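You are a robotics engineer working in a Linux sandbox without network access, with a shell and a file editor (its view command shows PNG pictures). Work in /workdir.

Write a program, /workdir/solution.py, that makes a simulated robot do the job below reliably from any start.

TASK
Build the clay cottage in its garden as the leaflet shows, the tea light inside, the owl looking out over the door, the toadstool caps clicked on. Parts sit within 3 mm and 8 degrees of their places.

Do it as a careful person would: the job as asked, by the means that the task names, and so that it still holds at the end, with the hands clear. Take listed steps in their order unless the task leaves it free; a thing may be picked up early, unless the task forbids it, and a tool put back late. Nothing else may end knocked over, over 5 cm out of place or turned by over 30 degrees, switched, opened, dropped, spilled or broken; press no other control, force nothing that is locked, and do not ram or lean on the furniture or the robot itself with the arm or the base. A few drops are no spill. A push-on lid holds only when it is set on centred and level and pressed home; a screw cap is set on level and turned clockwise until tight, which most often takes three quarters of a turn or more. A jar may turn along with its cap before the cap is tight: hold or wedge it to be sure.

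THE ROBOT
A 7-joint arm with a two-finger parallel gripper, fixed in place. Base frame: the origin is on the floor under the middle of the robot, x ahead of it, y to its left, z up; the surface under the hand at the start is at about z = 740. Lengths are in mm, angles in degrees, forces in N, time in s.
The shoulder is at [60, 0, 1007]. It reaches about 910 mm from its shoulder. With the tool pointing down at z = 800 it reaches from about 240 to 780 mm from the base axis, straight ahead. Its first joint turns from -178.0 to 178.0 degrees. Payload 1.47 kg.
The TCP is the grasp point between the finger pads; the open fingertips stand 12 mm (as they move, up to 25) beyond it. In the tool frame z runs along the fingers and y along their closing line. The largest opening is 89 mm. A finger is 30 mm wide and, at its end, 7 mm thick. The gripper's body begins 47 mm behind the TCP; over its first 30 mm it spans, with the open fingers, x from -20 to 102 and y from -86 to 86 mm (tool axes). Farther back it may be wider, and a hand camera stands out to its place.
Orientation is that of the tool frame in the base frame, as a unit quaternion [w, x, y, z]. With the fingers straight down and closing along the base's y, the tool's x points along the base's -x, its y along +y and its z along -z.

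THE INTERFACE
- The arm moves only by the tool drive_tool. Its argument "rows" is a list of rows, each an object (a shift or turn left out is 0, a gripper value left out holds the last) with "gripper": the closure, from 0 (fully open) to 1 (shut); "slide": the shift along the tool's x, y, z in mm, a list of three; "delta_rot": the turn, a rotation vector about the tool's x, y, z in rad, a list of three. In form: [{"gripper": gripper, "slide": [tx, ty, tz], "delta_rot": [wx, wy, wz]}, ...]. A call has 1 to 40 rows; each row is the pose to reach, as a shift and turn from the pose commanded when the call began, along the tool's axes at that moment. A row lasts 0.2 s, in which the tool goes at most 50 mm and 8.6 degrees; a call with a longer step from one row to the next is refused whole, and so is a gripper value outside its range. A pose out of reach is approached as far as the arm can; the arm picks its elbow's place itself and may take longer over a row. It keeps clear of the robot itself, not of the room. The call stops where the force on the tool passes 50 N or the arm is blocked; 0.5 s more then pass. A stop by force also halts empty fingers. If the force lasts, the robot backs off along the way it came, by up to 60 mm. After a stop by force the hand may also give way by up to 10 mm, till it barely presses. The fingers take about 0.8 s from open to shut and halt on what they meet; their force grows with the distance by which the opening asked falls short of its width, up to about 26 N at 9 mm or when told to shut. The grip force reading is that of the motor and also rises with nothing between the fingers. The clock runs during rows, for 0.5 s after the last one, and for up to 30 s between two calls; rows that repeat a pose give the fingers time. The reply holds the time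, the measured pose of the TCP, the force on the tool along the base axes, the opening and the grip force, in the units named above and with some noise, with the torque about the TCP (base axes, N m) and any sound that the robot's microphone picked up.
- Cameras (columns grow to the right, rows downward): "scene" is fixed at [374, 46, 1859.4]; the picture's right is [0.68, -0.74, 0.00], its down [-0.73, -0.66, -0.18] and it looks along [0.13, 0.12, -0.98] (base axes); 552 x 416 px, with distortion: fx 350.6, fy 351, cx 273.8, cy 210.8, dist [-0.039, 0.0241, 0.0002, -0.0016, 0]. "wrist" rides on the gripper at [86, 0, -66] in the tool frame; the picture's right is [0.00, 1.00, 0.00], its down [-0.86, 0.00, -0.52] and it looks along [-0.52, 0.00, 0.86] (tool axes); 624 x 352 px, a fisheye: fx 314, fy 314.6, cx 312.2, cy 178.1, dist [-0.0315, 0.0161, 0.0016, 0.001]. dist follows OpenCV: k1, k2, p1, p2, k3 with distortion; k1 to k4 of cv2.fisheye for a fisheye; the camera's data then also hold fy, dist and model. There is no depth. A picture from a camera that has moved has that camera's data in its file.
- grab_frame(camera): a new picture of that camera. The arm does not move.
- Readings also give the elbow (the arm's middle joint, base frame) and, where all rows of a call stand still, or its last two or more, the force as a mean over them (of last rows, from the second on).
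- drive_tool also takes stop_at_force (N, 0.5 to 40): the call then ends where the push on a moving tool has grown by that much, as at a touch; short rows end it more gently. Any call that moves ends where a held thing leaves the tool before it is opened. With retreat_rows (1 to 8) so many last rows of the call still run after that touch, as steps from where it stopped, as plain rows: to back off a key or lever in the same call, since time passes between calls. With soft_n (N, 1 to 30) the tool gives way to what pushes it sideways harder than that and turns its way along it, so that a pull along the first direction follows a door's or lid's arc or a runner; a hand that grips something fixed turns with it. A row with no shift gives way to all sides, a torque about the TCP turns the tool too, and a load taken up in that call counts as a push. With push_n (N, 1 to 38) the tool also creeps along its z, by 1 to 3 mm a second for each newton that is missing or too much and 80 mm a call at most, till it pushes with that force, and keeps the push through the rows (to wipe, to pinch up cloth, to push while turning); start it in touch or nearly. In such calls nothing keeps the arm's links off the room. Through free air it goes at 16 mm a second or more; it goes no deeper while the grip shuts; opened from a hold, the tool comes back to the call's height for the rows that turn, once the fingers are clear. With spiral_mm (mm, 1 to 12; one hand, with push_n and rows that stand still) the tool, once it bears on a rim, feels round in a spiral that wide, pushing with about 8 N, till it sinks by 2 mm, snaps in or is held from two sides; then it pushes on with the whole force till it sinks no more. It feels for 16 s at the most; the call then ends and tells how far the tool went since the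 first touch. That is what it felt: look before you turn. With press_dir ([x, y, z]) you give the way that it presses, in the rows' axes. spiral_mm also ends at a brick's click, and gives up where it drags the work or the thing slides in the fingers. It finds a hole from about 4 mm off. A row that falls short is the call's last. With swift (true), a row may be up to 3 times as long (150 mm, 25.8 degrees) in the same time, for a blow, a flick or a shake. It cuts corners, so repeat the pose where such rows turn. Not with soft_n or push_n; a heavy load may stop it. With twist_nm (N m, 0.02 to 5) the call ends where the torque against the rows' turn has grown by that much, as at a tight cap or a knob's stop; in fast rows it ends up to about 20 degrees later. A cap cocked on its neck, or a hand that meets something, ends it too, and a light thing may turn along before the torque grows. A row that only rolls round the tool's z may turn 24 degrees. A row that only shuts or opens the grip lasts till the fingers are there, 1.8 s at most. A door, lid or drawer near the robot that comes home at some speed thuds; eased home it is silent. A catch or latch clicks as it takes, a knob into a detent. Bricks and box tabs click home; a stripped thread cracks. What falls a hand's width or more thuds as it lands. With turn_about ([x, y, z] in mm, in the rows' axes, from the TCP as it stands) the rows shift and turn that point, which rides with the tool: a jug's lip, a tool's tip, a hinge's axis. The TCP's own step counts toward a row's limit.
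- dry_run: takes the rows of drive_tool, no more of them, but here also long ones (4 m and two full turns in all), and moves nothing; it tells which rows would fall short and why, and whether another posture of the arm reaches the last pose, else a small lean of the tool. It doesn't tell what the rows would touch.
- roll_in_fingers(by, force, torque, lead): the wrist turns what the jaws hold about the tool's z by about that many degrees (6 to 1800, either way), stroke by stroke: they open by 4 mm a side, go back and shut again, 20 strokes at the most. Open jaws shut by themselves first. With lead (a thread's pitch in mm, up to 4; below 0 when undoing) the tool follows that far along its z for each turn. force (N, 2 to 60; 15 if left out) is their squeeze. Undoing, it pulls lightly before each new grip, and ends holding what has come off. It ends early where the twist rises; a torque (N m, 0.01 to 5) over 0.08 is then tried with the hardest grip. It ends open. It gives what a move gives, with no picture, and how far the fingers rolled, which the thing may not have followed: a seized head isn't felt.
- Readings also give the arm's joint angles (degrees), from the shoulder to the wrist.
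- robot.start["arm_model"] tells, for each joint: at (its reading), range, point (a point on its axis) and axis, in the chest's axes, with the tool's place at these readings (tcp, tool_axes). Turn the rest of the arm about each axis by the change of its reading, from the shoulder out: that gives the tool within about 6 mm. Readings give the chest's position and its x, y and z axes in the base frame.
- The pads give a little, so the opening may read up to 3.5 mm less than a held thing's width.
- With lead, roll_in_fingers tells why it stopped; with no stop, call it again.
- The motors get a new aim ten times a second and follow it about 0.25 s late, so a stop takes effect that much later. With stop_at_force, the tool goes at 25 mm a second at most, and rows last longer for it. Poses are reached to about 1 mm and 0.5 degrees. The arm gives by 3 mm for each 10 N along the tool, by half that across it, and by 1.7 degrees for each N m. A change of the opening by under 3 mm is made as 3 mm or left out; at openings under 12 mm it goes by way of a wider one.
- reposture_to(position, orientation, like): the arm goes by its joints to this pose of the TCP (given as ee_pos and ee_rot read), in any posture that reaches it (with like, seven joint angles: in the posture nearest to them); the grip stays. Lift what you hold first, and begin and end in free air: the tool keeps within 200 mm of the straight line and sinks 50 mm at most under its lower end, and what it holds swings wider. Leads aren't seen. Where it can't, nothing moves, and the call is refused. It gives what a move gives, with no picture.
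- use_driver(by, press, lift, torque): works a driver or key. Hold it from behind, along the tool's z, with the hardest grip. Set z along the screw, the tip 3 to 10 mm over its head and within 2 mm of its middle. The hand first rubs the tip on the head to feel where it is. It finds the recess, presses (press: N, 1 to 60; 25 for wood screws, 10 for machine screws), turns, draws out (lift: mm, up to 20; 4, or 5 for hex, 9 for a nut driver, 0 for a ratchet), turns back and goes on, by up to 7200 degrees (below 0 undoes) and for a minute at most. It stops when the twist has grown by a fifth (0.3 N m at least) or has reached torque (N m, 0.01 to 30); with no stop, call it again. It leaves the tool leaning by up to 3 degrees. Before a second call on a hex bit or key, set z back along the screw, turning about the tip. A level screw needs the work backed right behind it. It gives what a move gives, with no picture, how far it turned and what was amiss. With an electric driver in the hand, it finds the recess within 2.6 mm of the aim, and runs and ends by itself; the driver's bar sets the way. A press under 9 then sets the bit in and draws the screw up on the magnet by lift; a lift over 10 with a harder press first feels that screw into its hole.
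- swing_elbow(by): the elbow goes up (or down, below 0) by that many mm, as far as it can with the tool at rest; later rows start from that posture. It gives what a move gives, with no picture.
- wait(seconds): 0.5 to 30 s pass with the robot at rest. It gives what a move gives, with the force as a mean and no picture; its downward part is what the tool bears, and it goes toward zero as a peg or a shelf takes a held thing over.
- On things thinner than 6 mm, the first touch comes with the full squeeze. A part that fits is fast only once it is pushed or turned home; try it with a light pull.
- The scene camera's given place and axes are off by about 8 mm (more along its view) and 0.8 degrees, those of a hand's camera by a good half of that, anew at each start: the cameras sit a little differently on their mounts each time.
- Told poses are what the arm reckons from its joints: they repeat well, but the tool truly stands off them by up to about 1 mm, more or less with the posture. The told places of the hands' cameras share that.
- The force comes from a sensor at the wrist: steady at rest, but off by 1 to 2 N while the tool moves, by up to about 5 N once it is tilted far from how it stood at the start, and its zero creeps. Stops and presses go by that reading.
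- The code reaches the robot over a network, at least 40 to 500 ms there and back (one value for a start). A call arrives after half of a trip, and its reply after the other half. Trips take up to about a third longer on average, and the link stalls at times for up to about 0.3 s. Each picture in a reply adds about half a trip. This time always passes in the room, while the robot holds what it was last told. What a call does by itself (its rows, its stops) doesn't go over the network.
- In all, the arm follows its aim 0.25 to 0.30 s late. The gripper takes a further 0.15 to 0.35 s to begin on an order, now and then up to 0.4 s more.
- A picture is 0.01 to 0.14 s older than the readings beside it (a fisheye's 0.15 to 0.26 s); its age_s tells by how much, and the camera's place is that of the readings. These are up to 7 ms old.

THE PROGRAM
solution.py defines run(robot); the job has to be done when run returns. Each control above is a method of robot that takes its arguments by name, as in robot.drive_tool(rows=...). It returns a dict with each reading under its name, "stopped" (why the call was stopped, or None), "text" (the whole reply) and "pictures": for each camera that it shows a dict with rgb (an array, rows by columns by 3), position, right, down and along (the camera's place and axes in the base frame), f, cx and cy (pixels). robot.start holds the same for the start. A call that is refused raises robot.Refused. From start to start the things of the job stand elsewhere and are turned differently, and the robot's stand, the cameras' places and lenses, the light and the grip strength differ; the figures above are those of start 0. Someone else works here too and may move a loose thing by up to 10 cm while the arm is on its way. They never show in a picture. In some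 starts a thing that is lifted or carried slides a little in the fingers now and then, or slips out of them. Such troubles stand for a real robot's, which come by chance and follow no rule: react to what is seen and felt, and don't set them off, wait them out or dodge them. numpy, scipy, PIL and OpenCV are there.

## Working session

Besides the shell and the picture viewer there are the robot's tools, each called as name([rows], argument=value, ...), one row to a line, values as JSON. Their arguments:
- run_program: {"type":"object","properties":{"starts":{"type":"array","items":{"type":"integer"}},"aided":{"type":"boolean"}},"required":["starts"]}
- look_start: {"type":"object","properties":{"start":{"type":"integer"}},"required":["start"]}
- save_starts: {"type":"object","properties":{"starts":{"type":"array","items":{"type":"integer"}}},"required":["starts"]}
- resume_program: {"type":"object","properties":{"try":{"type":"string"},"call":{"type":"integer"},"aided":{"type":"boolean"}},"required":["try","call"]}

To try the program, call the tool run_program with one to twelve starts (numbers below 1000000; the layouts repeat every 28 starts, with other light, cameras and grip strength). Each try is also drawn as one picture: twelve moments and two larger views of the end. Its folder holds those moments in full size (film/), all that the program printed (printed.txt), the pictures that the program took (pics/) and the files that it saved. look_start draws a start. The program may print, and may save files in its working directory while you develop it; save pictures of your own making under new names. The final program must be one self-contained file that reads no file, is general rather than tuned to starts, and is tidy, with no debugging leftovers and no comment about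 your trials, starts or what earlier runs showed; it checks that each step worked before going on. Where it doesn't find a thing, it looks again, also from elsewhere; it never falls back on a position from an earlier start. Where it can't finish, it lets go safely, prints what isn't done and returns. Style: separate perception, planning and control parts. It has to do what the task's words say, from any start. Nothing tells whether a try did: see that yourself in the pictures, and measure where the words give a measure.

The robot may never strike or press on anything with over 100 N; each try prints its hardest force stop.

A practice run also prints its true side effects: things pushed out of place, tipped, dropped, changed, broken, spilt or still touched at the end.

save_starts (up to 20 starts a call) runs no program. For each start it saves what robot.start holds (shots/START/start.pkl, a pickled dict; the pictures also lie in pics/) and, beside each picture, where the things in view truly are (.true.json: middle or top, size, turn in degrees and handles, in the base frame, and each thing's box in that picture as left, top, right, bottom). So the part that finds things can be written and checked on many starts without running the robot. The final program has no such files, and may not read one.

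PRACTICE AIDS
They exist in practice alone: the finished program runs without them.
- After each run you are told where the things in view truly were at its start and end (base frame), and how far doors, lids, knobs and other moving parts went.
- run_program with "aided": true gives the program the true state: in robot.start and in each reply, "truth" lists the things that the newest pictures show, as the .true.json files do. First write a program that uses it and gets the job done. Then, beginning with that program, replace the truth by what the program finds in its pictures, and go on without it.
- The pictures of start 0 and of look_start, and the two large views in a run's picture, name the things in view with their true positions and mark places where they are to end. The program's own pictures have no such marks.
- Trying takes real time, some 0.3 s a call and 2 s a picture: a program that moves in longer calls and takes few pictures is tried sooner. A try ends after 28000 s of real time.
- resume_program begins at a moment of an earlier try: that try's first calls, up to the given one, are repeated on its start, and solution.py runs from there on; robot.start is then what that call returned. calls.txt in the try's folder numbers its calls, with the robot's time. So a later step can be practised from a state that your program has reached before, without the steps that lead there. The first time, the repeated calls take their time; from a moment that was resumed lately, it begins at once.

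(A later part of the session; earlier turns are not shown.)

```bash
cd /workdir && cat src/a_geometry.py src/b_kit.py
```

```text
"""Builds the clay cottage night light in its garden, in the order of the leaflet."""
import contextlib
import functools
import itertools
from dataclasses import dataclass, field

import cv2
import numpy as np
from scipy import ndimage
from scipy.spatial import ConvexHull
from scipy.spatial.transform import Rotation

# ======================================================================================
# Geometry. Poses are 4 x 4 matrices; lengths are in mm and angles in degrees.
# ======================================================================================

TABLE_Z = 740.0


def shift(x=0.0, y=0.0, z=0.0):
    pose = np.eye(4)
    pose[:3, 3] = x, y, z
    return pose


def turn(x=0.0, y=0.0, z=0.0):
    """The pose of a rotation vector."""
    pose = np.eye(4)
    pose[:3, :3] = Rotation.from_rotvec([x, y, z], degrees=True).as_matrix()
    return pose


def step(delta):
    """The pose of a shift (first three numbers) and a rotation vector (last three)."""
    return shift(*delta[:3]) @ turn(*delta[3:])


def difference(a, b):
    """The six numbers for which a @ step(...) is b."""
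    relative = inverse(a) @ b
    return np.r_[relative[:3, 3], Rotation.from_matrix(relative[:3, :3]).as_rotvec(degrees=True)]


def inverse(pose):
    return np.linalg.inv(pose)


def apply(pose, points):
    return np.asarray(points, float) @ pose[:3, :3].T + pose[:3, 3]


def on_table(x, y, yaw=0.0):
    return shift(x, y, TABLE_Z) @ turn(z=yaw)


def raised(pose, height):
    return shift(z=height) @ pose


def yaw_of(pose):
    return np.degrees(np.arctan2(pose[1, 0] - pose[0, 1], pose[0, 0] + pose[1, 1]))


def tilt_of(pose):
    return np.degrees(np.arccos(np.clip(pose[2, 2], -1, 1)))


def roll_of(pose):
    """The turn about z that comes before a tilt about y."""
    return np.degrees(np.arctan2(pose[2, 1], -pose[2, 0]))


def wrap(angle):
    return (angle + 180) % 360 - 180


def unit(vectors):
    return vectors / (np.linalg.norm(vectors, axis=-1, keepdims=True) + 1e-12)


def box(x, y, z):
    """The corners of a box; each argument is a pair of limits, or a width about zero."""
    return np.array(list(itertools.product(*[v if np.ndim(v) else (-v / 2, v / 2) for v in (x, y, z)])), float)


def lathe(profile, at=(0, 0), sides=24):
    """The points of a solid turned about z, from pairs of diameter and height."""
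    angles = np.arange(sides) * 2 * np.pi / sides
    return np.array([(at[0] + d / 2 * np.cos(a), at[1] + d / 2 * np.sin(a), z) for d, z in profile for a in angles])


def slab(outline, y):
    """The points of an outline in x and z, drawn out between two values of y."""
    return np.array([(x, side, z) for x, z in outline for side in y], float)


def oval(middle, size):
    """The points of an ellipsoid."""
    ball = lathe([(np.cos(a), np.sin(a) / 2) for a in np.radians([-80, -55, -28, 0, 28, 55, 80])], sides=14)
    return ball * size + middle


class Shape:
    """A union of coloured convex solids, each given by its corner points."""

    CREASE = np.cos(np.radians(32))

    def __init__(self, *solids, spacing=2.0):
        self.solids = solids
        planes, colours, samples = [], [], []
        for points, colour in solids:
            hull = ConvexHull(points)
            _, first = np.unique(hull.equations.round(4), axis=0, return_index=True)
            planes.append(hull.equations[first])
            colours += [colour] * len(first)
            samples += self._edge_samples(hull, spacing)
        self.first_plane = np.cumsum([0] + [len(p) for p in planes[:-1]])
        self.solid_of = np.repeat(np.arange(len(planes)), [len(p) for p in planes])
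        self.planes = np.vstack(planes)
        self.colours = np.array(colours, float)
        self.points, self.tangents, self.left, self.right = np.array(samples).transpose(1, 0, 2)
        self.corners = np.vstack([points for points, _ in solids])
        self.low, self.high = self.corners.min(0), self.corners.max(0)
        self.middle = (self.low + self.high) / 2
        self.radius = np.linalg.norm(self.corners - self.middle, axis=1).max()

    @staticmethod
    def _edge_samples(hull, spacing):
        samples = []
        normals = hull.equations[:, :3]
        for facet, corners in enumerate(hull.simplices):
            for k, other in enumerate(hull.neighbors[facet]):
                if other > facet and normals[facet] @ normals[other] < 0.9999:
                    a, b = hull.points[np.delete(corners, k)]
                    count = max(1, round(np.linalg.norm(b - a) / spacing))
                    samples += [(a + (b - a) * (i + 0.5) / count, unit(b - a), normals[facet], normals[other])
                                for i in range(count)]
        return samples

    def edges_from(self, eye):
        """Points and tangents of the creases and outlines that face an eye."""
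        sight = eye - self.points
        left, right = (sight * self.left).sum(1) > 0, (sight * self.right).sum(1) > 0
        keep = (left != right) | (left & ((self.left * self.right).sum(1) < self.CREASE))
        return self.points[keep], self.tangents[keep]

    def cast(self, eye, rays):
        """For each ray from an eye, the distance to the first face that it meets and that face."""
        bundles = np.array_split(rays, len(rays) * len(self.planes) // 50000 + 1)
        return [np.concatenate(parts) for parts in zip(*[self._cast(eye, bundle) for bundle in bundles])]

    def _cast(self, eye, rays):
        slope = rays @ self.planes[:, :3].T
        slope[slope == 0] = 1e-12
        reach = -(self.planes[:, :3] @ eye + self.planes[:, 3]) / slope
        entering = np.where(slope < 0, reach, -np.inf)
        enter = np.maximum.reduceat(entering, self.first_plane, axis=1)
        leave = np.minimum.reduceat(np.where(slope > 0, reach, np.inf), self.first_plane, axis=1)
        enter[(enter > leave) | (enter < 0)] = np.inf
        solid = enter.argmin(1)
        return enter.min(1), np.where(self.solid_of == solid[:, None], entering, -np.inf).argmax(1)

    def resting(self, tilt, roll):
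        """The pose in which the shape, turned about z and then tipped over about y, touches z = 0."""
        pose = turn(y=tilt) @ turn(z=roll)
        return raised(pose, -apply(pose, self.corners)[:, 2].min())

    def distance(self, points):
        """How far each point is outside the shape, at least; below zero inside."""
        outside = points @ self.planes[:, :3].T + self.planes[:, 3]
        return np.maximum.reduceat(outside, self.first_plane, axis=1).min(1)

# ======================================================================================
# The kit. Each shape stands on z = 0; the fronts of the plate, the gables and the owl face -y.
# ======================================================================================

TABLE_COLOUR = (128, 116, 106)
GRASS, GROOVE, FIR, HOLE = (130, 173, 101), (60, 88, 46), (56, 104, 74), (20, 25, 15)
CREAM, WHITE, STONE, PAPER = (236, 228, 204), (228, 228, 224), (160, 158, 155), (225, 220, 210)
DOWEL, OAK, BEAM, AMBER = (200, 175, 130), (175, 142, 100), (85, 58, 38), (225, 175, 60)
TILE, RED, CLAY, FEATHER, BLUE = (185, 76, 63), (205, 70, 62), (200, 130, 92), (172, 110, 72), (62, 100, 175)

PLATE_TOP, GROOVE_FLOOR, RACK_FLOOR = 14.0, 4.0, 6.0
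HOUSE, TRUNK = (-42.0, 24.0), (72.0, 42.0)
STEMS, FENCE_SLOTS = ((52.0, -22.0), (96.0, -14.0)), ((-58.0, -74.0), (28.0, -74.0))
GABLE_OFFSET, WALL_OFFSET, RIDGE_PEG_OFFSET, RIDGE_TOP = 42.0, 40.0, 36.0, 76.5
RACK_PITCH, RACK_DEPTH = 52.0, 8.0


def peg(at, bottom, top):
    return lathe([(6, bottom), (6, top - 1.5), (3.5, top)], at, 12), DOWEL


def arch(width, height, y):
    top = [(width / 2 * np.cos(a), height - width / 2 * (1 - np.sin(a))) for a in np.linspace(0, np.pi, 9)]
    return slab(top + [(-width / 2, 0), (width / 2, 0)], y)


def window(diameter, height, y):
    angles = np.arange(16) * np.pi / 8
    return slab(np.c_[np.cos(angles), np.sin(angles)] * diameter / 2 + (0, height), y), BEAM


def plate_shape():
    """Grooves and hollows are drawn on as dark patches, and a lighter one stands for each stepping stone."""
    corners = [(sx * (95 + 30 * np.cos(a)), sy * (62 + 30 * np.sin(a)), z) for sx in (-1, 1) for sy in (-1, 1)
               for a in np.linspace(0, np.pi / 2, 6) for z in (0, PLATE_TOP)]
    skin = (PLATE_TOP - 1, PLATE_TOP + 0.05)
    x, y = HOUSE
    hollows = [box(101.2, 10.2, skin) + (x, y + side * GABLE_OFFSET, 0) for side in (-1, 1)]
    hollows += [box(10.2, 2 * GABLE_OFFSET, skin) + (x + side * WALL_OFFSET, y, 0) for side in (-1, 1)]
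    hollows += [box(29.2, 14.2, skin) + (x, y - GABLE_OFFSET, 0), lathe([(39.4, z) for z in skin], HOUSE)]
    hollows += [box(63.4, 15.4, skin) + (*slot, 0) for slot in FENCE_SLOTS]
    stone = lathe([(1, PLATE_TOP - 1), (1, PLATE_TOP + 0.3)]) * (18, 12, 1)
    solids = [(np.array(corners), GRASS)] + [(hollow, GROOVE) for hollow in hollows]
    solids += [(apply(shift(x, y) @ turn(z=angle), stone), (185, 180, 170))
               for x, y, angle in ((-40, -34, 0), (-26, -48, -20), (-15, -62, 0))]
    solids += [(lathe([(19.6, PLATE_TOP), (16, 30)], TRUNK), (100, 65, 50)), peg(TRUNK, 30, 80)]
    for stem in STEMS:
        solids += [(lathe([(16, PLATE_TOP), (13.2, 32)], stem), (215, 210, 195)), peg(stem, 32, 39)]
    return Shape(*solids)


def rack_shape():
    cuts = [-18, -7.25, 7.25] + [k * RACK_PITCH + side * 5.2 for k in range(1, 5) for side in (-1, 1)] + [226]
    return Shape((box(70, (-18, 226), (0, RACK_FLOOR)), OAK),
                 *[(box(70, span, (0, 14)), OAK) for span in zip(cuts[::2], cuts[1::2])])


def gable_shape(*openings):
    solids = [(slab([(-50, 0), (50, 0), (50, 72), (0, 112), (-50, 72)], (-4.5, 4.5)), CREAM)]
    for side in (-1, 1):
        solids += [(box((side * a, side * b), (0, 9.3), (12, 68)), CREAM) for a, b in ((30.8, 34.9), (45.1, 49.3))]
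    return Shape(*solids, *openings)


def roof_shape():
    def layer(side, low, high, y):
        return slab([(side * 62, low), (side * 62, high), (0, low + 49.6), (0, high + 49.6)], y)

    solids = [(box(15.6, 109, (57, RIDGE_TOP)), TILE)]
    for side in (-1, 1):
        solids += [(layer(side, 8.5, 14.8, (-54.5, 54.5)), TILE),
                   (box(7.4, 7.4, (RIDGE_TOP, 85.8)) + (0, side * RIDGE_PEG_OFFSET, 0), DOWEL)]
        solids += [(layer(side, 0, 8.5, (end * 47.8, end * 54.5)), BEAM) for end in (-1, 1)]
    return Shape(*solids)


def owl_shape():
    solids = [(lathe([(21.4, 0), (21.4, 18), (19.6, 26), (19, 30), (18, 34.7)]), FEATHER),
              (oval((0, -9.8, 17), (13.4, 3, 11.5)), (215, 205, 185))]
    for side in (-1, 1):
        solids += [(lathe([(5.8, 33.7), (4.7, 38), (1.5, 41)], (side * 7.3, 0), 10), FEATHER),
                   (oval((side * 4.5, -8.4, 30.3), (8.2, 3, 8.2)), WHITE),
                   (oval((side * 10.7, 1, 17), (3, 12.2, 16.3)), (110, 65, 40))]
    return Shape(*solids, spacing=1.5)


def fence_shape():
    picket = slab([(-4.6, 10), (4.6, 10), (4.6, 35.8), (0, 42), (-4.6, 35.8)], (-2.9, 2.9))
    return Shape((box(62, 14, (0, 10.5)), WHITE), (box(48, 4.5, (16, 23)), WHITE),
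                 *[(picket + (12 * k, 0, 0), WHITE) for k in range(-2, 3)])


def turned_shape(profile, colour, *extras):
    return Shape((lathe(profile, sides=32), colour), *extras, spacing=1.5)


def bore(top):
    return lathe([(7.2, top - 1), (7.2, top + 0.05)], sides=16), HOLE


SHAPES = {
    "plate": plate_shape(),
    "rack": rack_shape(),
    "leaflet": Shape((apply(shift(z=3) @ turn(x=-30), box(420, (0, 2), (0, 297))), PAPER), spacing=6),
    "door": Shape((arch(28, 54, (-6.5, 6.5)), BLUE), spacing=1.5),
    "side wall": Shape((box(73.6, 9, (0, 72)), CREAM), window(29, 44, (-4.6, 4.6))),
    "doorway gable": gable_shape(window(22.3, 80, (-4.6, 0)), (arch(30.6, 55.4, (-4.6, 4.6)), (100, 88, 72))),
    "window gable": gable_shape(window(30, 48, (-4.6, 0))),
    "roof": roof_shape(),
    "owl": owl_shape(),
    "fence": fence_shape(),
    "chimney": Shape((box(22, 22, (0, 26)), STONE), (box(26, 26, (26, 30)), STONE), peg((0, 0), 30, 39), spacing=1.5),
    "tea light": turned_shape([(37, 0), (37, 19)], WHITE,
                              (lathe([(4.5, 19), (8.7, 25), (6, 30.5), (1, 36)], sides=12), AMBER)),
    "chimney pot": turned_shape([(16, 0), (16, 16)], CLAY, bore(16)),
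    "large tier": turned_shape([(54, 0), (54, 9), (18, 20)], FIR, bore(20)),
    "medium tier": turned_shape([(44, 0), (44, 9), (18, 20)], FIR, bore(20)),
    "small tier": turned_shape([(32, 0), (32, 10), (2, 34)], FIR),
    "cap": turned_shape([(30, 0), (30, 8.2), (27.6, 11), (23, 13.8), (16, 16), (2, 17.6)], RED),
}

# The smallest turn about z after which a part looks the same.
ROUND = 15
SYMMETRY = {"plate": 360, "rack": 360, "leaflet": 360, "doorway gable": 360, "window gable": 360, "owl": 360,
            "door": 180, "side wall": 180, "roof": 180, "fence": 180, "chimney": 90, "tea light": ROUND,
            "chimney pot": ROUND, "large tier": ROUND, "medium tier": ROUND, "small tier": ROUND, "cap": ROUND,
            "tumbled part": 360}

FULL_OPENING, TAKING_GAP, RELEASE_GAP, MOST_LEAN = 88.0, 7.0, 3.5, 53.0

# Fingers that shut all the way would shoot a slipping cone or dome out like a pip, so they close only a little past it.
TAPERED, SQUEEZE = ("large tier", "medium tier", "small tier", "cap"), 4.5


@dataclass
class Hold:
    """Two faces for the pads: their distance, the heights that the pads cover, the turns of the hand about the part,
    its offsets along the faces, which have a length, and its leans. These count in any of some frames on the part."""
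    width: float
    lowest: float
    span: float
    headings: tuple = (0,)
    cost: float = 0.0
    offsets: tuple = (0,)
    length: float = 0.0
    leans: tuple = (0, 3, -3, 8, -8, 16, -16, 24, -24, 32, -32, 40, -40, 48, -48)
    frames: tuple = (np.eye(4),)
    most_lean: float = MOST_LEAN


def edge_hold(width, y, spots, headings=(270,), cost=0.0):
    """A hold from behind a slab: across a rim that reaches between two values of y, at any of some pairs of x and z."""
    return Hold(width, 0, y[1] - y[0], headings, cost, frames=[shift(x, y[0], z) @ turn(x=-90) for x, z in spots])


@dataclass
class Tumble:
    """How a small part may lie after a fall: at any of some tilts and rolls. It is then taken across a width, at a
    height on its axis. From tilts up to tipping it falls back on its foot."""
    tilts: tuple
    width: float
    height: float
    tipping: float
    rolls: tuple = (0,)

    def holds(self, tilt, roll):
        """At best the hand leans towards the part's top, by half of a quarter turn."""
        return [Hold(self.width, -5, 10, (0, 180), abs(lean - 44) / 16, (0, 5, -5, 10, -10), 2, (0,),
                     [turn(z=-roll) @ shift(z=self.height) @ turn(y=lean - tilt)], 66)
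                for lean in (*range(-48, 0, 12), *range(0, 65, 4))]


HOLDS = {
    "door": [Hold(13, 34, 18)],
    "tea light": [Hold(37, 10, 9)],
    "doorway gable": [Hold(9, 87, 20, (0, 180))],
    "window gable": [Hold(9, 87, 20, (0, 180))],
    "side wall": [Hold(9, 54, 18)],
    "roof": [Hold(15.6, 60, 16, (90,)), Hold(79.4, 77.5, 8, cost=8)],
    "owl": [Hold(24, 8, 18, (90, 270)), Hold(21.4, 8, 18, (0, 180), 4)],
    "chimney": [Hold(26, 14, 16)],
    "chimney pot": [Hold(16, 3, 13)],
    "large tier": [Hold(54, 1.5, 7.5)],
    "medium tier": [Hold(44, 1.5, 7.5)],
    "small tier": [Hold(32, 1.5, 8.5)],
    "fence": [Hold(5.8, 18, 18, (0,), 0, (0, -12, 12, -21, 21), 57), Hold(57.2, 16, 18, (90,), 1, (0, -9, 9), 5),
              Hold(57.2, 27, 9, (90,), 2, (0, -6, 6, -12, 12), 5), Hold(55.7, 26, 10, (70, 110), 8)],
    "cap": [Hold(30, 1.5, 6.5)],
}

# For slabs that have fallen over. A gable is too wide for the fingers, but each pair of its rails is not.
RAILS = edge_hold(18.5, (5.3, 9.3), [(-40, 58), (40, 58)])
EDGE_HOLDS = {
    "door": [edge_hold(28, (-5, 6.5), [(0, 41)]), edge_hold(28, (-5, 6.5), [(0, 27), (0, 12)], (90, 270), 2),
             edge_hold(54, (-5, 6.5), [(0, 27)], (0, 180), 3)],
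    "side wall": [edge_hold(73.6, (-3, 4.5), [(0, 54)]), edge_hold(73.6, (-3, 4.5), [(0, 36), (0, 18)], (90, 270), 2),
                  edge_hold(72, (-3, 4.5), [(0, 36), (-22, 36), (22, 36)], (0, 180), 2)],
    "doorway gable": [RAILS],
    "window gable": [RAILS],
}

TUMBLES = {
    "tea light": Tumble((90,), 37, 13, 45),
    "owl": Tumble((97,), 23, 22, 20, (0, 90, 180, 270)),
    "chimney": Tumble((86,), 26, 25, 22),
    "chimney pot": Tumble((90,), 16, 9, 30),
    "large tier": Tumble((180, 92), 54, 4.5, 60),
    "medium tier": Tumble((139.8, 180, 92), 44, 4.5, 56),
    "small tier": Tumble((122, 96), 32, 4.5, 48),
    "cap": Tumble((180, 92), 30, 4.5, 50),
    "fence": Tumble((98,), 62, 6, 18, (90,)),
}


@dataclass(eq=False)
class Seat:
    """A part's place in the frame of what it sits on.

    The part first meets its guides at depth above that place; well beside it, it lands at the height of ledge.
    One that clicks on stands there until it is pressed; one that swivels isn't kept from turning there.
    """
    name: str
    host: str
    depth: float
    ledge: float
    pose: np.ndarray
    clicks: bool = False
    swivels: bool = False


# In the leaflet's order.
SEATS = [
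    Seat("tea light", "plate", 10, 10, shift(*HOUSE, GROOVE_FLOOR)),
    Seat("door", "plate", 10, 10, shift(*HOUSE, GROOVE_FLOOR) @ shift(y=-GABLE_OFFSET)),
    Seat("doorway gable", "plate", 54, 10, shift(*HOUSE, GROOVE_FLOOR) @ shift(y=-GABLE_OFFSET)),
    Seat("window gable", "plate", 10, 10, shift(*HOUSE, GROOVE_FLOOR) @ shift(y=GABLE_OFFSET) @ turn(z=180)),
    *[Seat("side wall", "plate", 84, 68, shift(*HOUSE, GROOVE_FLOOR) @ shift(side * WALL_OFFSET) @ turn(z=90))
      for side in (-1, 1)],
    Seat("roof", "plate", 10, 8.5, shift(*HOUSE, 58.4)),
    Seat("owl", "roof", 9.5, 9.5, shift(0, -RIDGE_PEG_OFFSET, RIDGE_TOP), swivels=True),
    Seat("chimney", "roof", 9.5, 9.5, shift(0, RIDGE_PEG_OFFSET, RIDGE_TOP)),
    Seat("chimney pot", "chimney", 9, 9, shift(z=30)),
    Seat("large tier", "plate", 50, 50, shift(*TRUNK, 30)),
    Seat("medium tier", "plate", 30, 30, shift(*TRUNK, 50)),
    Seat("small tier", "plate", 10, 10, shift(*TRUNK, 70)),
    *[Seat("cap", "plate", 5.3, 5.3, shift(*stem, 33.7), clicks=True) for stem in STEMS],
    *[Seat("fence", "plate", 10, 10, shift(*slot, GROOVE_FLOOR)) for slot in FENCE_SLOTS],
]
RACKED = [("door", 0), ("side wall", 1), ("side wall", 2), ("doorway gable", 3), ("window gable", 4)]

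# In the order in which they are looked for: what is easy to tell comes first.
PARTS = ["roof", "large tier", "medium tier", "small tier", "tea light", "fence", "cap", "owl", "chimney pot",
         "chimney", "door", "doorway gable", "window gable", "side wall"]
```

```bash
cd /workdir && cat src/c_vision.py
```

```text
# ======================================================================================
# Perception: cameras, and fitting the shapes to the edges in their pictures.
# ======================================================================================

# Brightness and two colour differences; the latter weigh more, since shade leaves them alone.
COLOUR_AXES = np.array([[0.5, 0.5, 0.5], [1.2, -1.2, 0.0], [0.6, 0.6, -1.2]], np.float32)
PROFILE_STEP = 0.5
CELL = 2.0


@dataclass(eq=False)
class Body:
    """A shape at a pose in the base frame, with the bodies that stand on it."""
    name: str
    shape: Shape
    pose: np.ndarray
    riders: list = field(default_factory=list)

    @property
    def middle(self):
        return apply(self.pose, self.shape.middle)

    @property
    def toppled(self):
        return tilt_of(self.pose) > 2

    def at(self, pose):
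        return Body(self.name, self.shape, pose)

    def move_to(self, pose):
        for rider in self.riders:
            rider.move_to(pose @ inverse(self.pose) @ rider.pose)
        self.pose = pose
        self.__dict__.pop("relief", None)

    def with_riders(self):
        return [self] + [body for rider in self.riders for body in rider.with_riders()]

    def as_one(self):
        """The body and its riders as a single body."""
        solids = [(apply(inverse(self.pose) @ body.pose, points), colour)
                  for body in self.with_riders() for points, colour in body.shape.solids]
        return Body(self.name, Shape(*solids), self.pose) if self.riders else self

    def distance(self, points):
        return self.shape.distance(apply(inverse(self.pose), points))

    def relief(self):
        """The first cell of the table's grid under the body, and the body's heights from there on."""
        corners = apply(self.pose, self.shape.corners)[:, :2] / CELL
        first, last = np.floor(corners.min(0)).astype(int), np.ceil(corners.max(0)).astype(int)
        cells = np.mgrid[first[0]:last[0] + 1, first[1]:last[1] + 1].reshape(2, -1).T
        eye = self.middle + (0, 0, 1e6)
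        rays = unit(np.c_[cells * CELL, np.full(len(cells), TABLE_Z)] - eye) @ self.pose[:3, :3]
        depth = self.shape.cast(apply(inverse(self.pose), eye), rays)[0]
        return first, np.maximum(eye[2] - depth, 0).astype(np.float32).reshape(last - first + 1)


def new_body(name, pose=np.eye(4)):
    return Body(name, SHAPES[name], pose)


class View:
    """A picture with its camera, and the bodies of the hand that stand in its way."""

    def __init__(self, picture, correction=np.eye(4)):
        self.rgb = picture["rgb"]
        self.size = np.array(self.rgb.shape[1::-1])
        self.told = shift(*picture["position"])
        axes = np.array([picture["right"], picture["down"], picture["along"]], float).T
        self.told[:3, :3] = Rotation.from_matrix(axes).as_matrix()
        self.pose = self.told @ correction
        self.focal = np.array([picture["f"], picture.get("fy", picture["f"])])
        self.centre = np.array([picture["cx"], picture["cy"]])
        self.dist = np.array(picture.get("dist", np.zeros(5)), float)
        self.fisheye = picture.get("model") == "fisheye"
        self.hand = []
        self.features = cv2.GaussianBlur(self.rgb.astype(np.float32) @ COLOUR_AXES.T, (0, 0), 0.6)

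    @property
    def eye(self):
        return self.pose[:3, 3]

    def project(self, points):
        """The pixels of points in the base frame."""
        p = apply(inverse(self.pose), points)
        if self.fisheye:
            radius = np.hypot(p[..., 0], p[..., 1]) + 1e-9
            angle = np.arctan2(radius, p[..., 2])
            flat = p[..., :2] * (angle * np.polyval(np.r_[self.dist[::-1], 1], angle ** 2) / radius)[..., None]
        else:
            k1, k2, p1, p2, k3 = self.dist
            x, y = (np.clip(p[..., i] / np.maximum(p[..., 2], 1), -2, 2) for i in (0, 1))
            r2 = x * x + y * y
            scale = 1 + r2 * (k1 + r2 * (k2 + r2 * k3))
            flat = np.stack([x * scale + 2 * p1 * x * y + p2 * (r2 + 2 * x * x),
                             y * scale + 2 * p2 * x * y + p1 * (r2 + 2 * y * y)], -1)
        return flat * self.focal + self.centre

    def rays(self, pixels):
        """The directions, in the base frame, in which pixels look."""
        flat = ((np.asarray(pixels, float) - self.centre) / self.focal).reshape(-1, 1, 2)
        undistort = cv2.fisheye.undistortPoints if self.fisheye else cv2.undistortPoints
        flat = undistort(flat, np.eye(3), self.dist).reshape(-1, 2)
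        return unit(np.c_[flat, np.ones(len(flat))]) @ self.pose[:3, :3].T

    def shows(self, pixels, margin=2):
        inside = ((pixels >= margin) & (pixels <= self.size - 1 - margin)).all(-1)
        if self.fisheye:
            inside &= np.linalg.norm((pixels - self.centre) / self.focal, axis=-1) < 1.03
        return inside

    def cast(self, rays, bodies):
        """For each ray: the distance, colour and index of the first body that it meets (-1: the table)."""
        depth, owner = np.full(len(rays), np.inf), np.full(len(rays), -1)
        colour = np.tile(np.array(TABLE_COLOUR, float), (len(rays), 1))
        for index, body in enumerate(list(bodies) + self.hand):
            towards = body.middle - self.eye
            near = np.flatnonzero(towards @ towards - np.maximum(rays @ towards, 0) ** 2 < body.shape.radius ** 2)
            if len(near):
                reach, face = body.shape.cast(apply(inverse(body.pose), self.eye), rays[near] @ body.pose[:3, :3])
                first = reach < depth[near]
                near, face = near[first], face[first]
                upward = body.shape.planes[face, :3] @ body.pose[2, :3]
                depth[near], owner[near] = reach[first], index
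                colour[near] = body.shape.colours[face] * (0.58 + 0.42 * upward)[:, None]
        return depth, colour, owner


def sample(image, pixels):
    """Interpolates an image at a table of pixels."""
    pixels = pixels.astype(np.float32)
    return cv2.remap(image, pixels[..., 0], pixels[..., 1], cv2.INTER_LINEAR, borderMode=cv2.BORDER_REPLICATE)


class Edges:
    """The edges that a body should show in a view, and how well the picture bears them out nearby."""

    def __init__(self, view, body, others, reach, most=450):
        self.view = view
        points, tangents = body.shape.edges_from(apply(inverse(body.pose), view.eye))
        world = apply(body.pose, points)
        pixels = view.project(world)
        along = view.project(world + 0.1 * tangents @ body.pose[:3, :3].T) - pixels
        pixel_size = np.linalg.norm(world - view.eye, axis=1) / view.focal[0]
        keep = np.flatnonzero(view.shows(pixels, 3) & (np.linalg.norm(along, axis=1) * pixel_size > 0.025))
        keep = keep[::max(1, len(keep) // (2 * most))]
        normals = unit(along[keep])[:, ::-1] * (1, -1)
        contrast = np.zeros((0, 3))
        if len(keep):
            contrast = self._expected_contrast(world[keep], pixels[keep], normals, body, others)
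        clear = np.linalg.norm(contrast, axis=1) > 14
        keep = keep[clear]
        self.points, self.pixels, self.normals = points[keep], pixels[keep], normals[clear]
        self.offsets = np.arange(-reach, reach + PROFILE_STEP / 2, PROFILE_STEP)
        self.response = self._response(unit(contrast[clear])) if len(keep) else np.zeros((0, len(self.offsets)))
        level = max(np.median(view.features[::8, ::8, 0]), 40.0)
        self.strength = self.response / (self.response + 0.035 * level)

    def __len__(self):
        return len(self.points)

    def _expected_contrast(self, world, pixels, normals, body, others):
        """The step in colour across each edge; zero where it is hidden or borders on the hand."""
        view, bodies = self.view, [body] + list(others)
        distance = np.linalg.norm(world - view.eye, axis=1)
        before, after = (view.cast(view.rays(pixels + side * 0.6 * normals), bodies) for side in (-1, 1))
        own = [(owner == 0) & (np.abs(depth - distance) < 7) for depth, _, owner in (before, after)]
        free = [(depth > distance - 7) & (owner < len(bodies)) for depth, _, owner in (before, after)]
        return (after[1] - before[1]) @ COLOUR_AXES.T * ((own[0] | own[1]) & free[0] & free[1])[:, None]

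    def _response(self, contrast):
        """The slope of the picture across each edge, in the expected sense."""
        offsets = np.r_[self.offsets[0] - PROFILE_STEP, self.offsets, self.offsets[-1] + PROFILE_STEP]
        across = self.pixels[:, None] + offsets[:, None] * self.normals[:, None]
        along = (self.normals[:, ::-1] * (1, -1))[:, None]
        colours = sum(sample(self.view.features, across + k * along) for k in (-1.2, 0, 1.2)) / 3
        profile = (colours * contrast[:, None]).sum(2)
        return np.maximum(profile[:, 2:] - profile[:, :-2], 0) / (2 * PROFILE_STEP)

    def offset_at(self, pose):
        """How far across its edge each point lies when the body is at a pose."""
        return ((self.view.project(apply(pose, self.points)) - self.pixels) * self.normals).sum(1)

    def slopes(self, pose):
        """The change of those offsets with each of the six numbers of a step of the body."""
        here = self.offset_at(pose)
        return np.stack([(self.offset_at(pose @ step(0.05 * e)) - here) / 0.05 for e in np.eye(6)], 1)

    def match(self, offsets, tolerance):
        """The distance from each offset to the best edge of the picture near it, and that edge's strength."""
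        r = self.response
        peak = (r[:, 1:-1] >= r[:, :-2]) & (r[:, 1:-1] > r[:, 2:])
        closeness = np.exp(-0.5 * ((self.offsets[1:-1] - offsets[:, None]) / tolerance) ** 2)
        best = (peak * np.sqrt(r[:, 1:-1]) * closeness).argmax(1)
        rows = np.arange(len(r))
        a, b, c = (r[rows, best + k] for k in range(3))
        found = self.offsets[best + 1] + PROFILE_STEP * np.clip((a - c) / (2 * (a - 2 * b + c) - 1e-9), -1, 1)
        return found - offsets, self.strength[rows, best + 1] * peak[rows, best]

    def weighted_match(self, pose, tolerance):
        error, strength = self.match(self.offset_at(pose), tolerance)
        return error, strength ** 2 / (1 + (error / (0.6 * tolerance)) ** 2) ** 2


@dataclass
class Fit:
    """A pose, the share of the expected edges that the pictures bear out, and how many there are."""
    pose: np.ndarray
    score: float
    count: int


def search_pose(edge_sets, pose, spans):
    """The best pose on a grid that reaches as far as spans along the six numbers of a step."""
    slopes = [edges.slopes(pose) for edges in edge_sets]
    speed = np.sqrt((np.vstack(slopes) ** 2).mean(0)) + 1e-6
    counts = np.minimum(np.ceil(np.array(spans) * speed / 0.8), 12).astype(int)
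    grid = np.array(list(itertools.product(*[np.linspace(-s, s, 2 * n + 1) for s, n in zip(spans, counts)])))
    total = np.zeros(len(grid))
    for edges, slope in zip(edge_sets, slopes):
        rows = np.arange(0, len(edges), max(1, sum(map(len, edge_sets)) // 350))
        table = ndimage.gaussian_filter1d(edges.strength[rows] ** 2, 1.0, axis=1)
        table[:, [0, -1]] = 0
        index = np.rint((grid @ slope[rows].T - edges.offsets[0]) / PROFILE_STEP).astype(int)
        total += table[np.arange(len(rows)), np.clip(index, 0, table.shape[1] - 1)].sum(1)
    return pose @ step(grid[total.argmax()])


def refine_pose(edge_sets, pose, prior, sigmas, tolerances):
    """Least squares on the matched edges, held to a prior pose by sigmas for the six numbers of a step."""
    stiffness = np.diag(1 / np.maximum(sigmas, 1e-3) ** 2)
    for tolerance in tolerances:
        normal, gradient = stiffness.copy(), stiffness @ difference(pose, prior)
        for edges in edge_sets:
            error, weight = edges.weighted_match(pose, tolerance)
            slope = edges.slopes(pose)
            normal += slope.T @ (slope * weight[:, None])
            gradient += slope.T @ (weight * error)
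        pose = pose @ step(np.linalg.solve(normal, gradient))
    return pose


def fit_body(views, body, others, sigmas, spans=None):
    """Fits a body to views, starting at its pose; with spans, a search of that reach comes first.

    Sigmas and spans count along the axes of the body.
    """
    def edges_at(at, reach):
        return [edges for edges in (Edges(view, body.at(at), others, reach) for view in views) if len(edges)]

    pose = body.pose
    if spans is not None:
        distance = min(np.linalg.norm(body.middle - view.eye) for view in views)
        travel = np.linalg.norm(spans[:3]) + np.radians(max(spans[3:])) * body.shape.radius
        edge_sets = edges_at(pose, min(np.ceil(travel * views[0].focal[0] / distance) + 2, 45))
        if edge_sets:
            pose = search_pose(edge_sets, pose, spans)
    for tolerances in ((2.5, 2.0, 1.5), (1.5, 1.2, 1.0), (1.0, 1.0)):
        edge_sets = edges_at(pose, 5)
        if not edge_sets:
            return Fit(body.pose, 0.0, 0)
        pose = refine_pose(edge_sets, pose, body.pose, sigmas, tolerances)
    error, strength = np.hstack([edges.match(edges.offset_at(pose), 1.0) for edges in edge_sets])
    return Fit(pose, float(np.mean((np.abs(error) < 0.8) & (strength > 0.4))), len(error))


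def calibrate_camera(views, body):
    """Finds together how the hand's camera sits on its mount and where a body is, from many sides of it."""
    fits = [(view, fit_body([view], body, [], (20, 20, 10, 1, 1, 5), (18, 18, 9, 0, 0, 0))) for view in views]
    fits = [(view, fit) for view, fit in fits if fit.score > 0.5 and fit.count > 150]
    matrix = np.vstack([np.c_[view.told[:3, :3], -np.eye(3)[:, :2]] for view, _ in fits] + [0.02 * np.eye(5)])
    wanted = np.concatenate([(body.pose - fit.pose)[:3, 3] for _, fit in fits] + [np.zeros(5)])
    first = np.linalg.lstsq(matrix, wanted, rcond=None)[0]
    correction, pose = shift(*first[:3]), shift(*first[3:]) @ body.pose
    sigmas = np.array([8, 8, 8, 0.8, 0.8, 0.8, 30, 30, 0.1, 0.02, 0.02, 10])
    for tolerance in (4.0, 3.0, 2.0, 1.5, 1.0, 1.0):
        normal = np.diag(1 / sigmas ** 2)
        level = on_table(*pose[:2, 3], yaw_of(pose))
        gradient = normal @ np.r_[difference(correction, np.eye(4)), difference(pose, level)]
        for view, _ in fits:
            view.pose = view.told @ correction
            edges = Edges(view, body.at(pose), [], 8)
            error, weight = edges.weighted_match(pose, tolerance)
            weight *= 30 / len(edges)
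            moved = [view.pose @ step(-0.05 * e) @ inverse(view.pose) @ pose for e in np.eye(6)]
            slope = np.c_[np.stack([edges.offset_at(m) / 0.05 for m in moved], 1), edges.slopes(pose)]
            normal += slope.T @ (slope * weight[:, None])
            gradient += slope.T @ (weight * error)
        delta = np.linalg.solve(normal, gradient)
        correction, pose = correction @ step(delta[:6]), pose @ step(delta[6:])
    for view in views:
        view.pose = view.told @ correction
    return correction, pose
```

```bash
cd /workdir && cat src/d_search.py
```

```text
# ======================================================================================
# Perception: finding things by their colours and outlines.
# ======================================================================================

TONE_AXES = np.array([[1 / 3, 1, 0], [1 / 3, -1, -1], [1 / 3, 0, 1]], np.float32)
ON_TABLE = (20, 20, 0.3, 0.1, 0.1, 20)


def tone_of(rgb):
    """Brightness and two colour ratios, as logarithms."""
    return np.log(np.asarray(rgb, np.float32) + 8) @ TONE_AXES


def likeness(deviation, darker, brighter, hue):
    light = deviation[..., 0] / np.where(deviation[..., 0] < 0, darker, brighter)
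    return np.exp(-0.5 * (light ** 2 + (deviation[..., 1:] ** 2).sum(-1) / hue ** 2))


def table_tone(views, plate):
    """The tone of the table around the plate."""
    around = np.mgrid[-190:191:8, -160:161:8, 0:1].reshape(3, -1).T
    around = apply(plate.pose, around[plate.shape.distance(around) > 15])
    tones = []
    for view in views:
        pixels = view.project(around)
        tones.append(tone_of(sample(view.rgb.astype(np.float32), pixels[None])[0])[view.shows(pixels)])
    return np.median(np.vstack(tones), 0)


class ColourMap:
    """Which pixels of a view show bare table, and which show a colour of the kit."""

    COLOURS_KEPT = 6

    def __init__(self, view, table):
        self.view = view
        tones = tone_of(cv2.GaussianBlur(view.rgb.astype(np.float32), (0, 0), 0.6)) - table
        weight = likeness(tones, 0.25, 0.2, 0.06)[..., None].astype(np.float32)
        spread = cv2.blur(cv2.blur(np.dstack([tones * weight, weight]), (41, 41)), (41, 41))
        self.tones = tones - spread[..., :3] / (spread[..., 3:] + 0.02)
        self.table = likeness(self.tones, 0.4, 0.11, 0.045)
        self.bare = self.table / (self.table + 0.05)
        self.shares = {}

    def share(self, colour):
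        """For each pixel, the chance that it shows this colour."""
        if colour not in self.shares:
            self.shares = dict(list(self.shares.items())[1 - self.COLOURS_KEPT:])
            tone = tone_of(colour) - tone_of(TABLE_COLOUR)
            alike = likeness(self.tones - tone, 0.5, 0.3, 0.05 + 0.17 * np.hypot(*tone[1:]))
            self.shares[colour] = (alike / (alike + self.table + 0.05)).astype(np.float32)
        return self.shares[colour]

    def spots(self, body, others, most):
        """Poses for a body that bring it onto the patches of its main colour that the other bodies don't explain."""
        view = self.view
        colour, anchor, size = main_colour(body)
        sigma = np.clip(0.25 * size * view.focal[0] / (view.eye[2] - anchor[2]), 1.5, 25)
        share = cv2.GaussianBlur(self.share(colour), (0, 0), sigma)
        surround = cv2.GaussianBlur(self.bare, (0, 0), 2.5 * sigma + 3)
        rows, columns = np.nonzero((share == ndimage.maximum_filter(share, int(4 * sigma))) & (share > 0.2))
        if not len(rows):
            return []
        pixels = np.c_[columns, rows]
        rays = view.rays(pixels)
        points = view.eye + rays * (anchor[2] - view.eye[2]) / np.minimum(rays[:, 2:], -0.1)
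        owner = view.cast(rays, others)[2]
        unexplained = [k < 0 or k < len(others) and main_colour(others[k])[0] != colour for k in owner]
        merit = share[rows, columns] * (0.1 + surround[rows, columns]) * view.shows(pixels) * unexplained
        merit *= np.hypot(*(points - SHOULDER)[:, :2].T) < 1200
        return [shift(*points[k] - anchor) @ body.pose for k in np.argsort(-merit)[:most] if merit[k] > 0.03]

    def match(self, body, others, slide=0):
        """How well a body's colours match, with none of them around it, after the best shift of up to slide pixels."""
        view = self.view
        corners = view.project(apply(body.pose, body.shape.corners))
        low, high = corners.min(0), corners.max(0)
        stride = max(1, int(np.sqrt(np.prod(high - low + 8)) / 32))
        first, last = (low - 5 * stride).astype(int), (high + 5 * stride).astype(int)
        grid = np.mgrid[first[0]:last[0] + 1:stride, first[1]:last[1] + 1:stride].transpose(1, 2, 0)
        pixels = grid.reshape(-1, 2)
        rays = view.rays(pixels)
        reach, face = body.shape.cast(apply(inverse(body.pose), view.eye), rays @ body.pose[:3, :3])
        depth = view.cast(rays, others)[0]
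        covered, shown = np.isfinite(reach), view.shows(pixels, 0)
        gap = ndimage.distance_transform_edt(~covered.reshape(grid.shape[:2])).ravel()
        inside, around = covered & (reach < depth) & shown, (gap > 1.2) & (gap < 4.5) & np.isinf(depth) & shown
        if inside.sum() < max(0.4 * covered.sum(), 8):
            return None, np.zeros(3)
        steps = np.arange(-3, 4) * slide / 3 if slide else [0]
        moves = np.array(list(itertools.product(steps, steps)))

        def total(image, chosen):
            return sample(image, pixels[chosen] + moves[:, None]).sum(1) if chosen.any() else 0

        colours = body.shape.colours[face]
        filled = sum(total(self.share(tuple(colour)), inside & (colours == colour).all(1))
                     for colour in np.unique(colours[inside], axis=0)) / inside.sum()
        count = around.sum() + 1
        score = (filled * (1 - total(self.share(main_colour(body)[0]), around) / count) ** 2
                 * (0.25 + 0.75 * (total(self.bare, around) + 1) / count))
        here, there = view.rays(view.project(body.middle) + [(0, 0), moves[score.argmax()]])
        return score.max(), (body.middle - view.eye)[2] * (there / there[2] - here / here[2])


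def main_colour(body):
    """The colour that most of a body shows from above, the middle of that area, and its width."""
    colour, middle, width = top_view(body.shape, tuple(body.pose[2, :3].round(1)))
    return colour, apply(body.pose, middle), width


@functools.lru_cache
def top_view(shape, up):
    across = np.linalg.svd([up])[2][1:]
    steps = np.linspace(-shape.radius, shape.radius, 60)
    eye = shape.middle + 1e5 * np.array(up)
    rays = unit(shape.middle + np.array(list(itertools.product(steps, steps))) @ across - eye)
    reach, face = shape.cast(eye, rays)
    seen = np.isfinite(reach)
    colours, kind, counts = np.unique(shape.colours[face[seen]], axis=0, return_inverse=True, return_counts=True)
    points = (eye + rays[seen] * reach[seen, None])[kind.ravel() == counts.argmax()]
    return tuple(colours[counts.argmax()]), points.mean(0), np.sqrt(counts.max()) * (steps[1] - steps[0])


@dataclass
class Sighting:
    body: Body
    score: float


def search(thing, maps, others, most=4):
    """The likeliest places of a body that stands on the table, best first."""
    start, guesses = thing.at(on_table(0, 0)), []
    turns = range(0, SYMMETRY[thing.name], 15 if thing.shape.radius > 30 else 30)
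    for colour_map in maps:
        view = colour_map.view
        for pose in colour_map.spots(start, others, most):
            anchor = main_colour(start.at(pose))[1]
            slide = 3 + 0.12 * thing.shape.radius * view.focal[0] / np.linalg.norm(anchor - view.eye)
            best = Sighting(None, 0.0)
            for angle in turns:
                body = start.at(shift(*anchor) @ turn(z=angle) @ shift(*-anchor) @ pose)
                score, move = colour_map.match(body, others, slide)
                if score and score > best.score:
                    best = Sighting(body.at(shift(*move) @ body.pose), score)
            if best.score > 0.12:
                guesses.append(best)
    return distinct([confirm(guess.body, maps, others) for guess in distinct(guesses)[:most + 2]])


def distinct(sightings):
    """The sightings, best first, without those that lie on a better one."""
    kept = []
    for sighting in sorted(sightings, key=lambda sighting: -sighting.score):
        middle = sighting.body.middle
        if all(np.linalg.norm(middle - other.body.middle) > 0.7 * other.body.shape.radius for other in kept):
            kept.append(sighting)
    return kept


def nearest(body, maps, count):
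    return sorted(maps, key=lambda m: np.linalg.norm(m.view.eye - body.middle))[:count]


def showing(body, maps, others):
    """The nearest few of the maps whose views have a body in sight."""
    return nearest(body, [m for m in maps if m.match(body, others)[0] is not None], 3)


def confirm(body, maps, others):
    """Fits a guess to the nearest views of it, and scores it by edges and by colours."""
    seeing = showing(body, maps, others)
    if not seeing:
        return Sighting(body, 0.0)
    symmetry = SYMMETRY[body.name]
    about = body.shape.middle * (1, 1, 0)
    turns = range(0, 360, 180 if body.shape.radius > 40 else 30) if symmetry == 360 else [0]
    fits = [fit_body([m.view for m in seeing], body.at(body.pose @ shift(*about) @ turn(z=angle) @ shift(*-about)),
                     others, ON_TABLE, (6, 6, 0, 0, 0, 0 if symmetry == ROUND else 10)) for angle in turns]
    fit = max(fits, key=lambda fit: fit.score)
    body = body.at(fit.pose)
    colours = np.mean([m.match(body, others, 1)[0] or 0.0 for m in seeing])
    return Sighting(body, np.sqrt(fit.score * colours))


def table_plan(maps, image_of, points):
    """The mean, over the views that show them, of the maps' values at a table of points."""
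    total, count = np.zeros(points.shape[:-1], np.float32), np.zeros(points.shape[:-1], np.float32)
    for colour_map in maps:
        pixels = colour_map.view.project(points)
        shown = colour_map.view.shows(pixels)
        total += shown * sample(image_of(colour_map), pixels)
        count += shown
    return total / np.maximum(count, 1)


def search_leaflet(maps, others):
    """The leaflet's foot is a straight border of its own length between paper and bare table."""
    pitch, half = 8, SHAPES["leaflet"].high[0]
    cells = np.mgrid[-500:1300:pitch, -1000:1200:pitch, TABLE_Z:TABLE_Z + 1].transpose(1, 2, 3, 0)[:, :, 0]
    around = np.mgrid[-32:33, -32:33, 0:1].transpose(1, 2, 3, 0)[:, :, 0] * pitch
    paper, bare = table_plan(maps, lambda m: m.share(PAPER), cells), table_plan(maps, lambda m: m.bare, cells)
    strips = [(paper, -half, half, 0, 80), (1 - bare, -half, 40 - half, 0, 40), (1 - bare, half - 40, half, 0, 40),
              (bare, -half, half, -24, 0), (bare, -half - 40, -half, 0, 24), (bare, half, half + 40, 0, 24)]
    guesses = []
    for yaw in range(0, 360, 4):
        x, y, _ = apply(turn(z=-yaw), around).transpose(2, 0, 1)
        score = 1.0
        for image, left, right, front, back in strips:
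            kernel = ((x > left) & (x < right) & (y > front) & (y < back)).astype(np.float32)
            score = score * cv2.filter2D(image, -1, kernel / kernel.sum(), borderType=cv2.BORDER_CONSTANT)
        x, y, _ = cells.reshape(-1, 3)[score.argmax()]
        guesses.append(Sighting(Body("leaflet", SHAPES["leaflet"], on_table(x, y, yaw)), score.max()))
    sightings = []
    for guess in distinct(guesses)[:3]:
        fit = fit_body([m.view for m in maps], guess.body, others, ON_TABLE, (24, 10, 0, 0, 0, 4))
        sightings.append(Sighting(guess.body.at(fit.pose), fit.score * min(1.0, 5 * guess.score)))
    return distinct(sightings)


class Silhouette:
    """How well poses of a body cover the patches of its colour that the other bodies don't explain."""

    STRIDE, EVEN = 3, 0.35

    def __init__(self, thing, maps, others):
        corners, colour = thing.shape.solids[0]
        hull = ConvexHull(corners)
        self.points = surface(corners, thing.shape.radius / 6)
        self.normals = hull.equations[(self.points @ hull.equations[:, :3].T + hull.equations[:, 3]).argmax(1), :3]
        self.evidence = []
        for colour_map in maps:
            view = colour_map.view
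            share = cv2.blur(colour_map.share(colour), (self.STRIDE, self.STRIDE))[::self.STRIDE, ::self.STRIDE]
            pixels = np.mgrid[:share.shape[0], :share.shape[1]][::-1].reshape(2, -1).T * self.STRIDE
            owner = view.cast(view.rays(pixels), others)[2]
            alike = [np.abs(tone_of(body.shape.solids[0][1]) - tone_of(colour)).max() < 0.15 for body in others]
            telling = view.shows(pixels) & ~np.array(alike + [True] * len(view.hand) + [False])[owner]
            self.evidence.append((view, (share - self.EVEN) * telling.reshape(share.shape).astype(np.float32)))

    def scores(self, poses):
        points = self.points @ poses[:, :3, :3].transpose(0, 2, 1) + poses[:, None, :3, 3]
        normals = self.normals @ poses[:, :3, :3].transpose(0, 2, 1)
        total = np.zeros(len(poses))
        for view, evidence in self.evidence:
            facing = np.maximum((unit(view.eye - points) * normals).sum(-1), 0)
            total += (facing * sample(evidence, view.project(points) / self.STRIDE)).mean(1)
        return total - np.maximum(TABLE_Z - points[..., 2].min(1), 0) / 100


def climb(silhouette, body, spread, random, count=300):
    """Draws a swarm of poses about a body, and draws it anew about its best members until it has gathered."""
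    about = shift(*body.shape.middle)
    mean, cover = np.zeros(6), np.diag(np.square(spread))
    for _ in range(16):
        deltas = random.multivariate_normal(mean, cover, count)
        steps = np.tile(np.eye(4), (count, 1, 1))
        steps[:, :3, 3], steps[:, :3, :3] = deltas[:, :3], Rotation.from_rotvec(deltas[:, 3:], degrees=True).as_matrix()
        poses = body.pose @ about @ steps @ inverse(about)
        scores = silhouette.scores(poses)
        best = deltas[np.argsort(-scores)[:count // 8]]
        mean, cover = best.mean(0), 0.3 * cover + 0.7 * np.cov(best.T)
    return Sighting(body.at(poses[scores.argmax()]), scores.max())


def search_toppled(thing, maps, others):
    """The likeliest pose of a slab that has tipped over either way from about where it stood."""
    maps = nearest(thing, maps, 4)
    silhouette, random = Silhouette(thing, maps, others), np.random.default_rng(0)
    guesses = [climb(silhouette, thing.at(thing.pose @ shift(z=8) @ turn(x=angle)), (20, 15, 20, 15, 15, 10), random)
               for angle in range(-90, 91, 30)]
    views, about = [colour_map.view for colour_map in maps], shift(z=thing.shape.middle[2])
    flips = [about @ turn(y=over) @ turn(z=around) @ inverse(about) for over in (0, 180) for around in (0, 180)]
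    fits = [fit_freely(thing.at(guess.body.pose @ flip), views, others)
            for guess in sorted(guesses, key=lambda guess: -guess.score)[:3] for flip in flips]
    return max(fits + [fit_in_slot(thing, views, others)],
               key=lambda fit: fit.score * (not intrudes(thing.at(fit.pose), others)))


def search_tumbled(name, maps, others):
    """The likeliest sighting of a part that has fallen to anywhere on the table, upright or not."""
    part, tumble = new_body(name), TUMBLES[name]
    sightings = [Sighting(part, 0.0)] + search(part, maps, others)
    for rest in itertools.starmap(part.shape.resting, itertools.product(tumble.tilts, tumble.rolls)):
        lying = Shape(*[(apply(rest, points), colour) for points, colour in part.shape.solids])
        sightings += [Sighting(part.at(found.body.pose @ rest), found.score)
                      for found in search(Body("tumbled part", lying, rest), maps, others, 2)]
    return max(sightings, key=lambda sighting: sighting.score)


def fit_in_slot(body, views, others):
    """A slab in the rack has the play to slide along its slot, and to lean either way."""
    upright = shift(*body.pose[:3, 3]) @ turn(z=yaw_of(body.pose))
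    return max((fit_body(views, body.at(upright @ turn(x=angle)), others, (10, 1, 0.5, 3, 0.3, 1), (16, 0, 0, 0, 0, 0))
                for angle in (0, -7, 7)), key=lambda fit: fit.score)


def intrudes(body, others):
    """Whether a body takes up much of the room of another one."""
    core = apply(body.pose, body.shape.middle + 0.6 * (body.shape.points[::8] - body.shape.middle))
    return any(np.mean(other.distance(core) < 0) > 0.3 for other in others)


def fit_freely(body, views, others):
    fit = fit_body(views, body, others, (10, 10, 10, 8, 8, 8), (4, 4, 4, 0, 0, 0))
    return fit_body(views, body.at(fit.pose), others, (5, 5, 5, 4, 4, 4))
```

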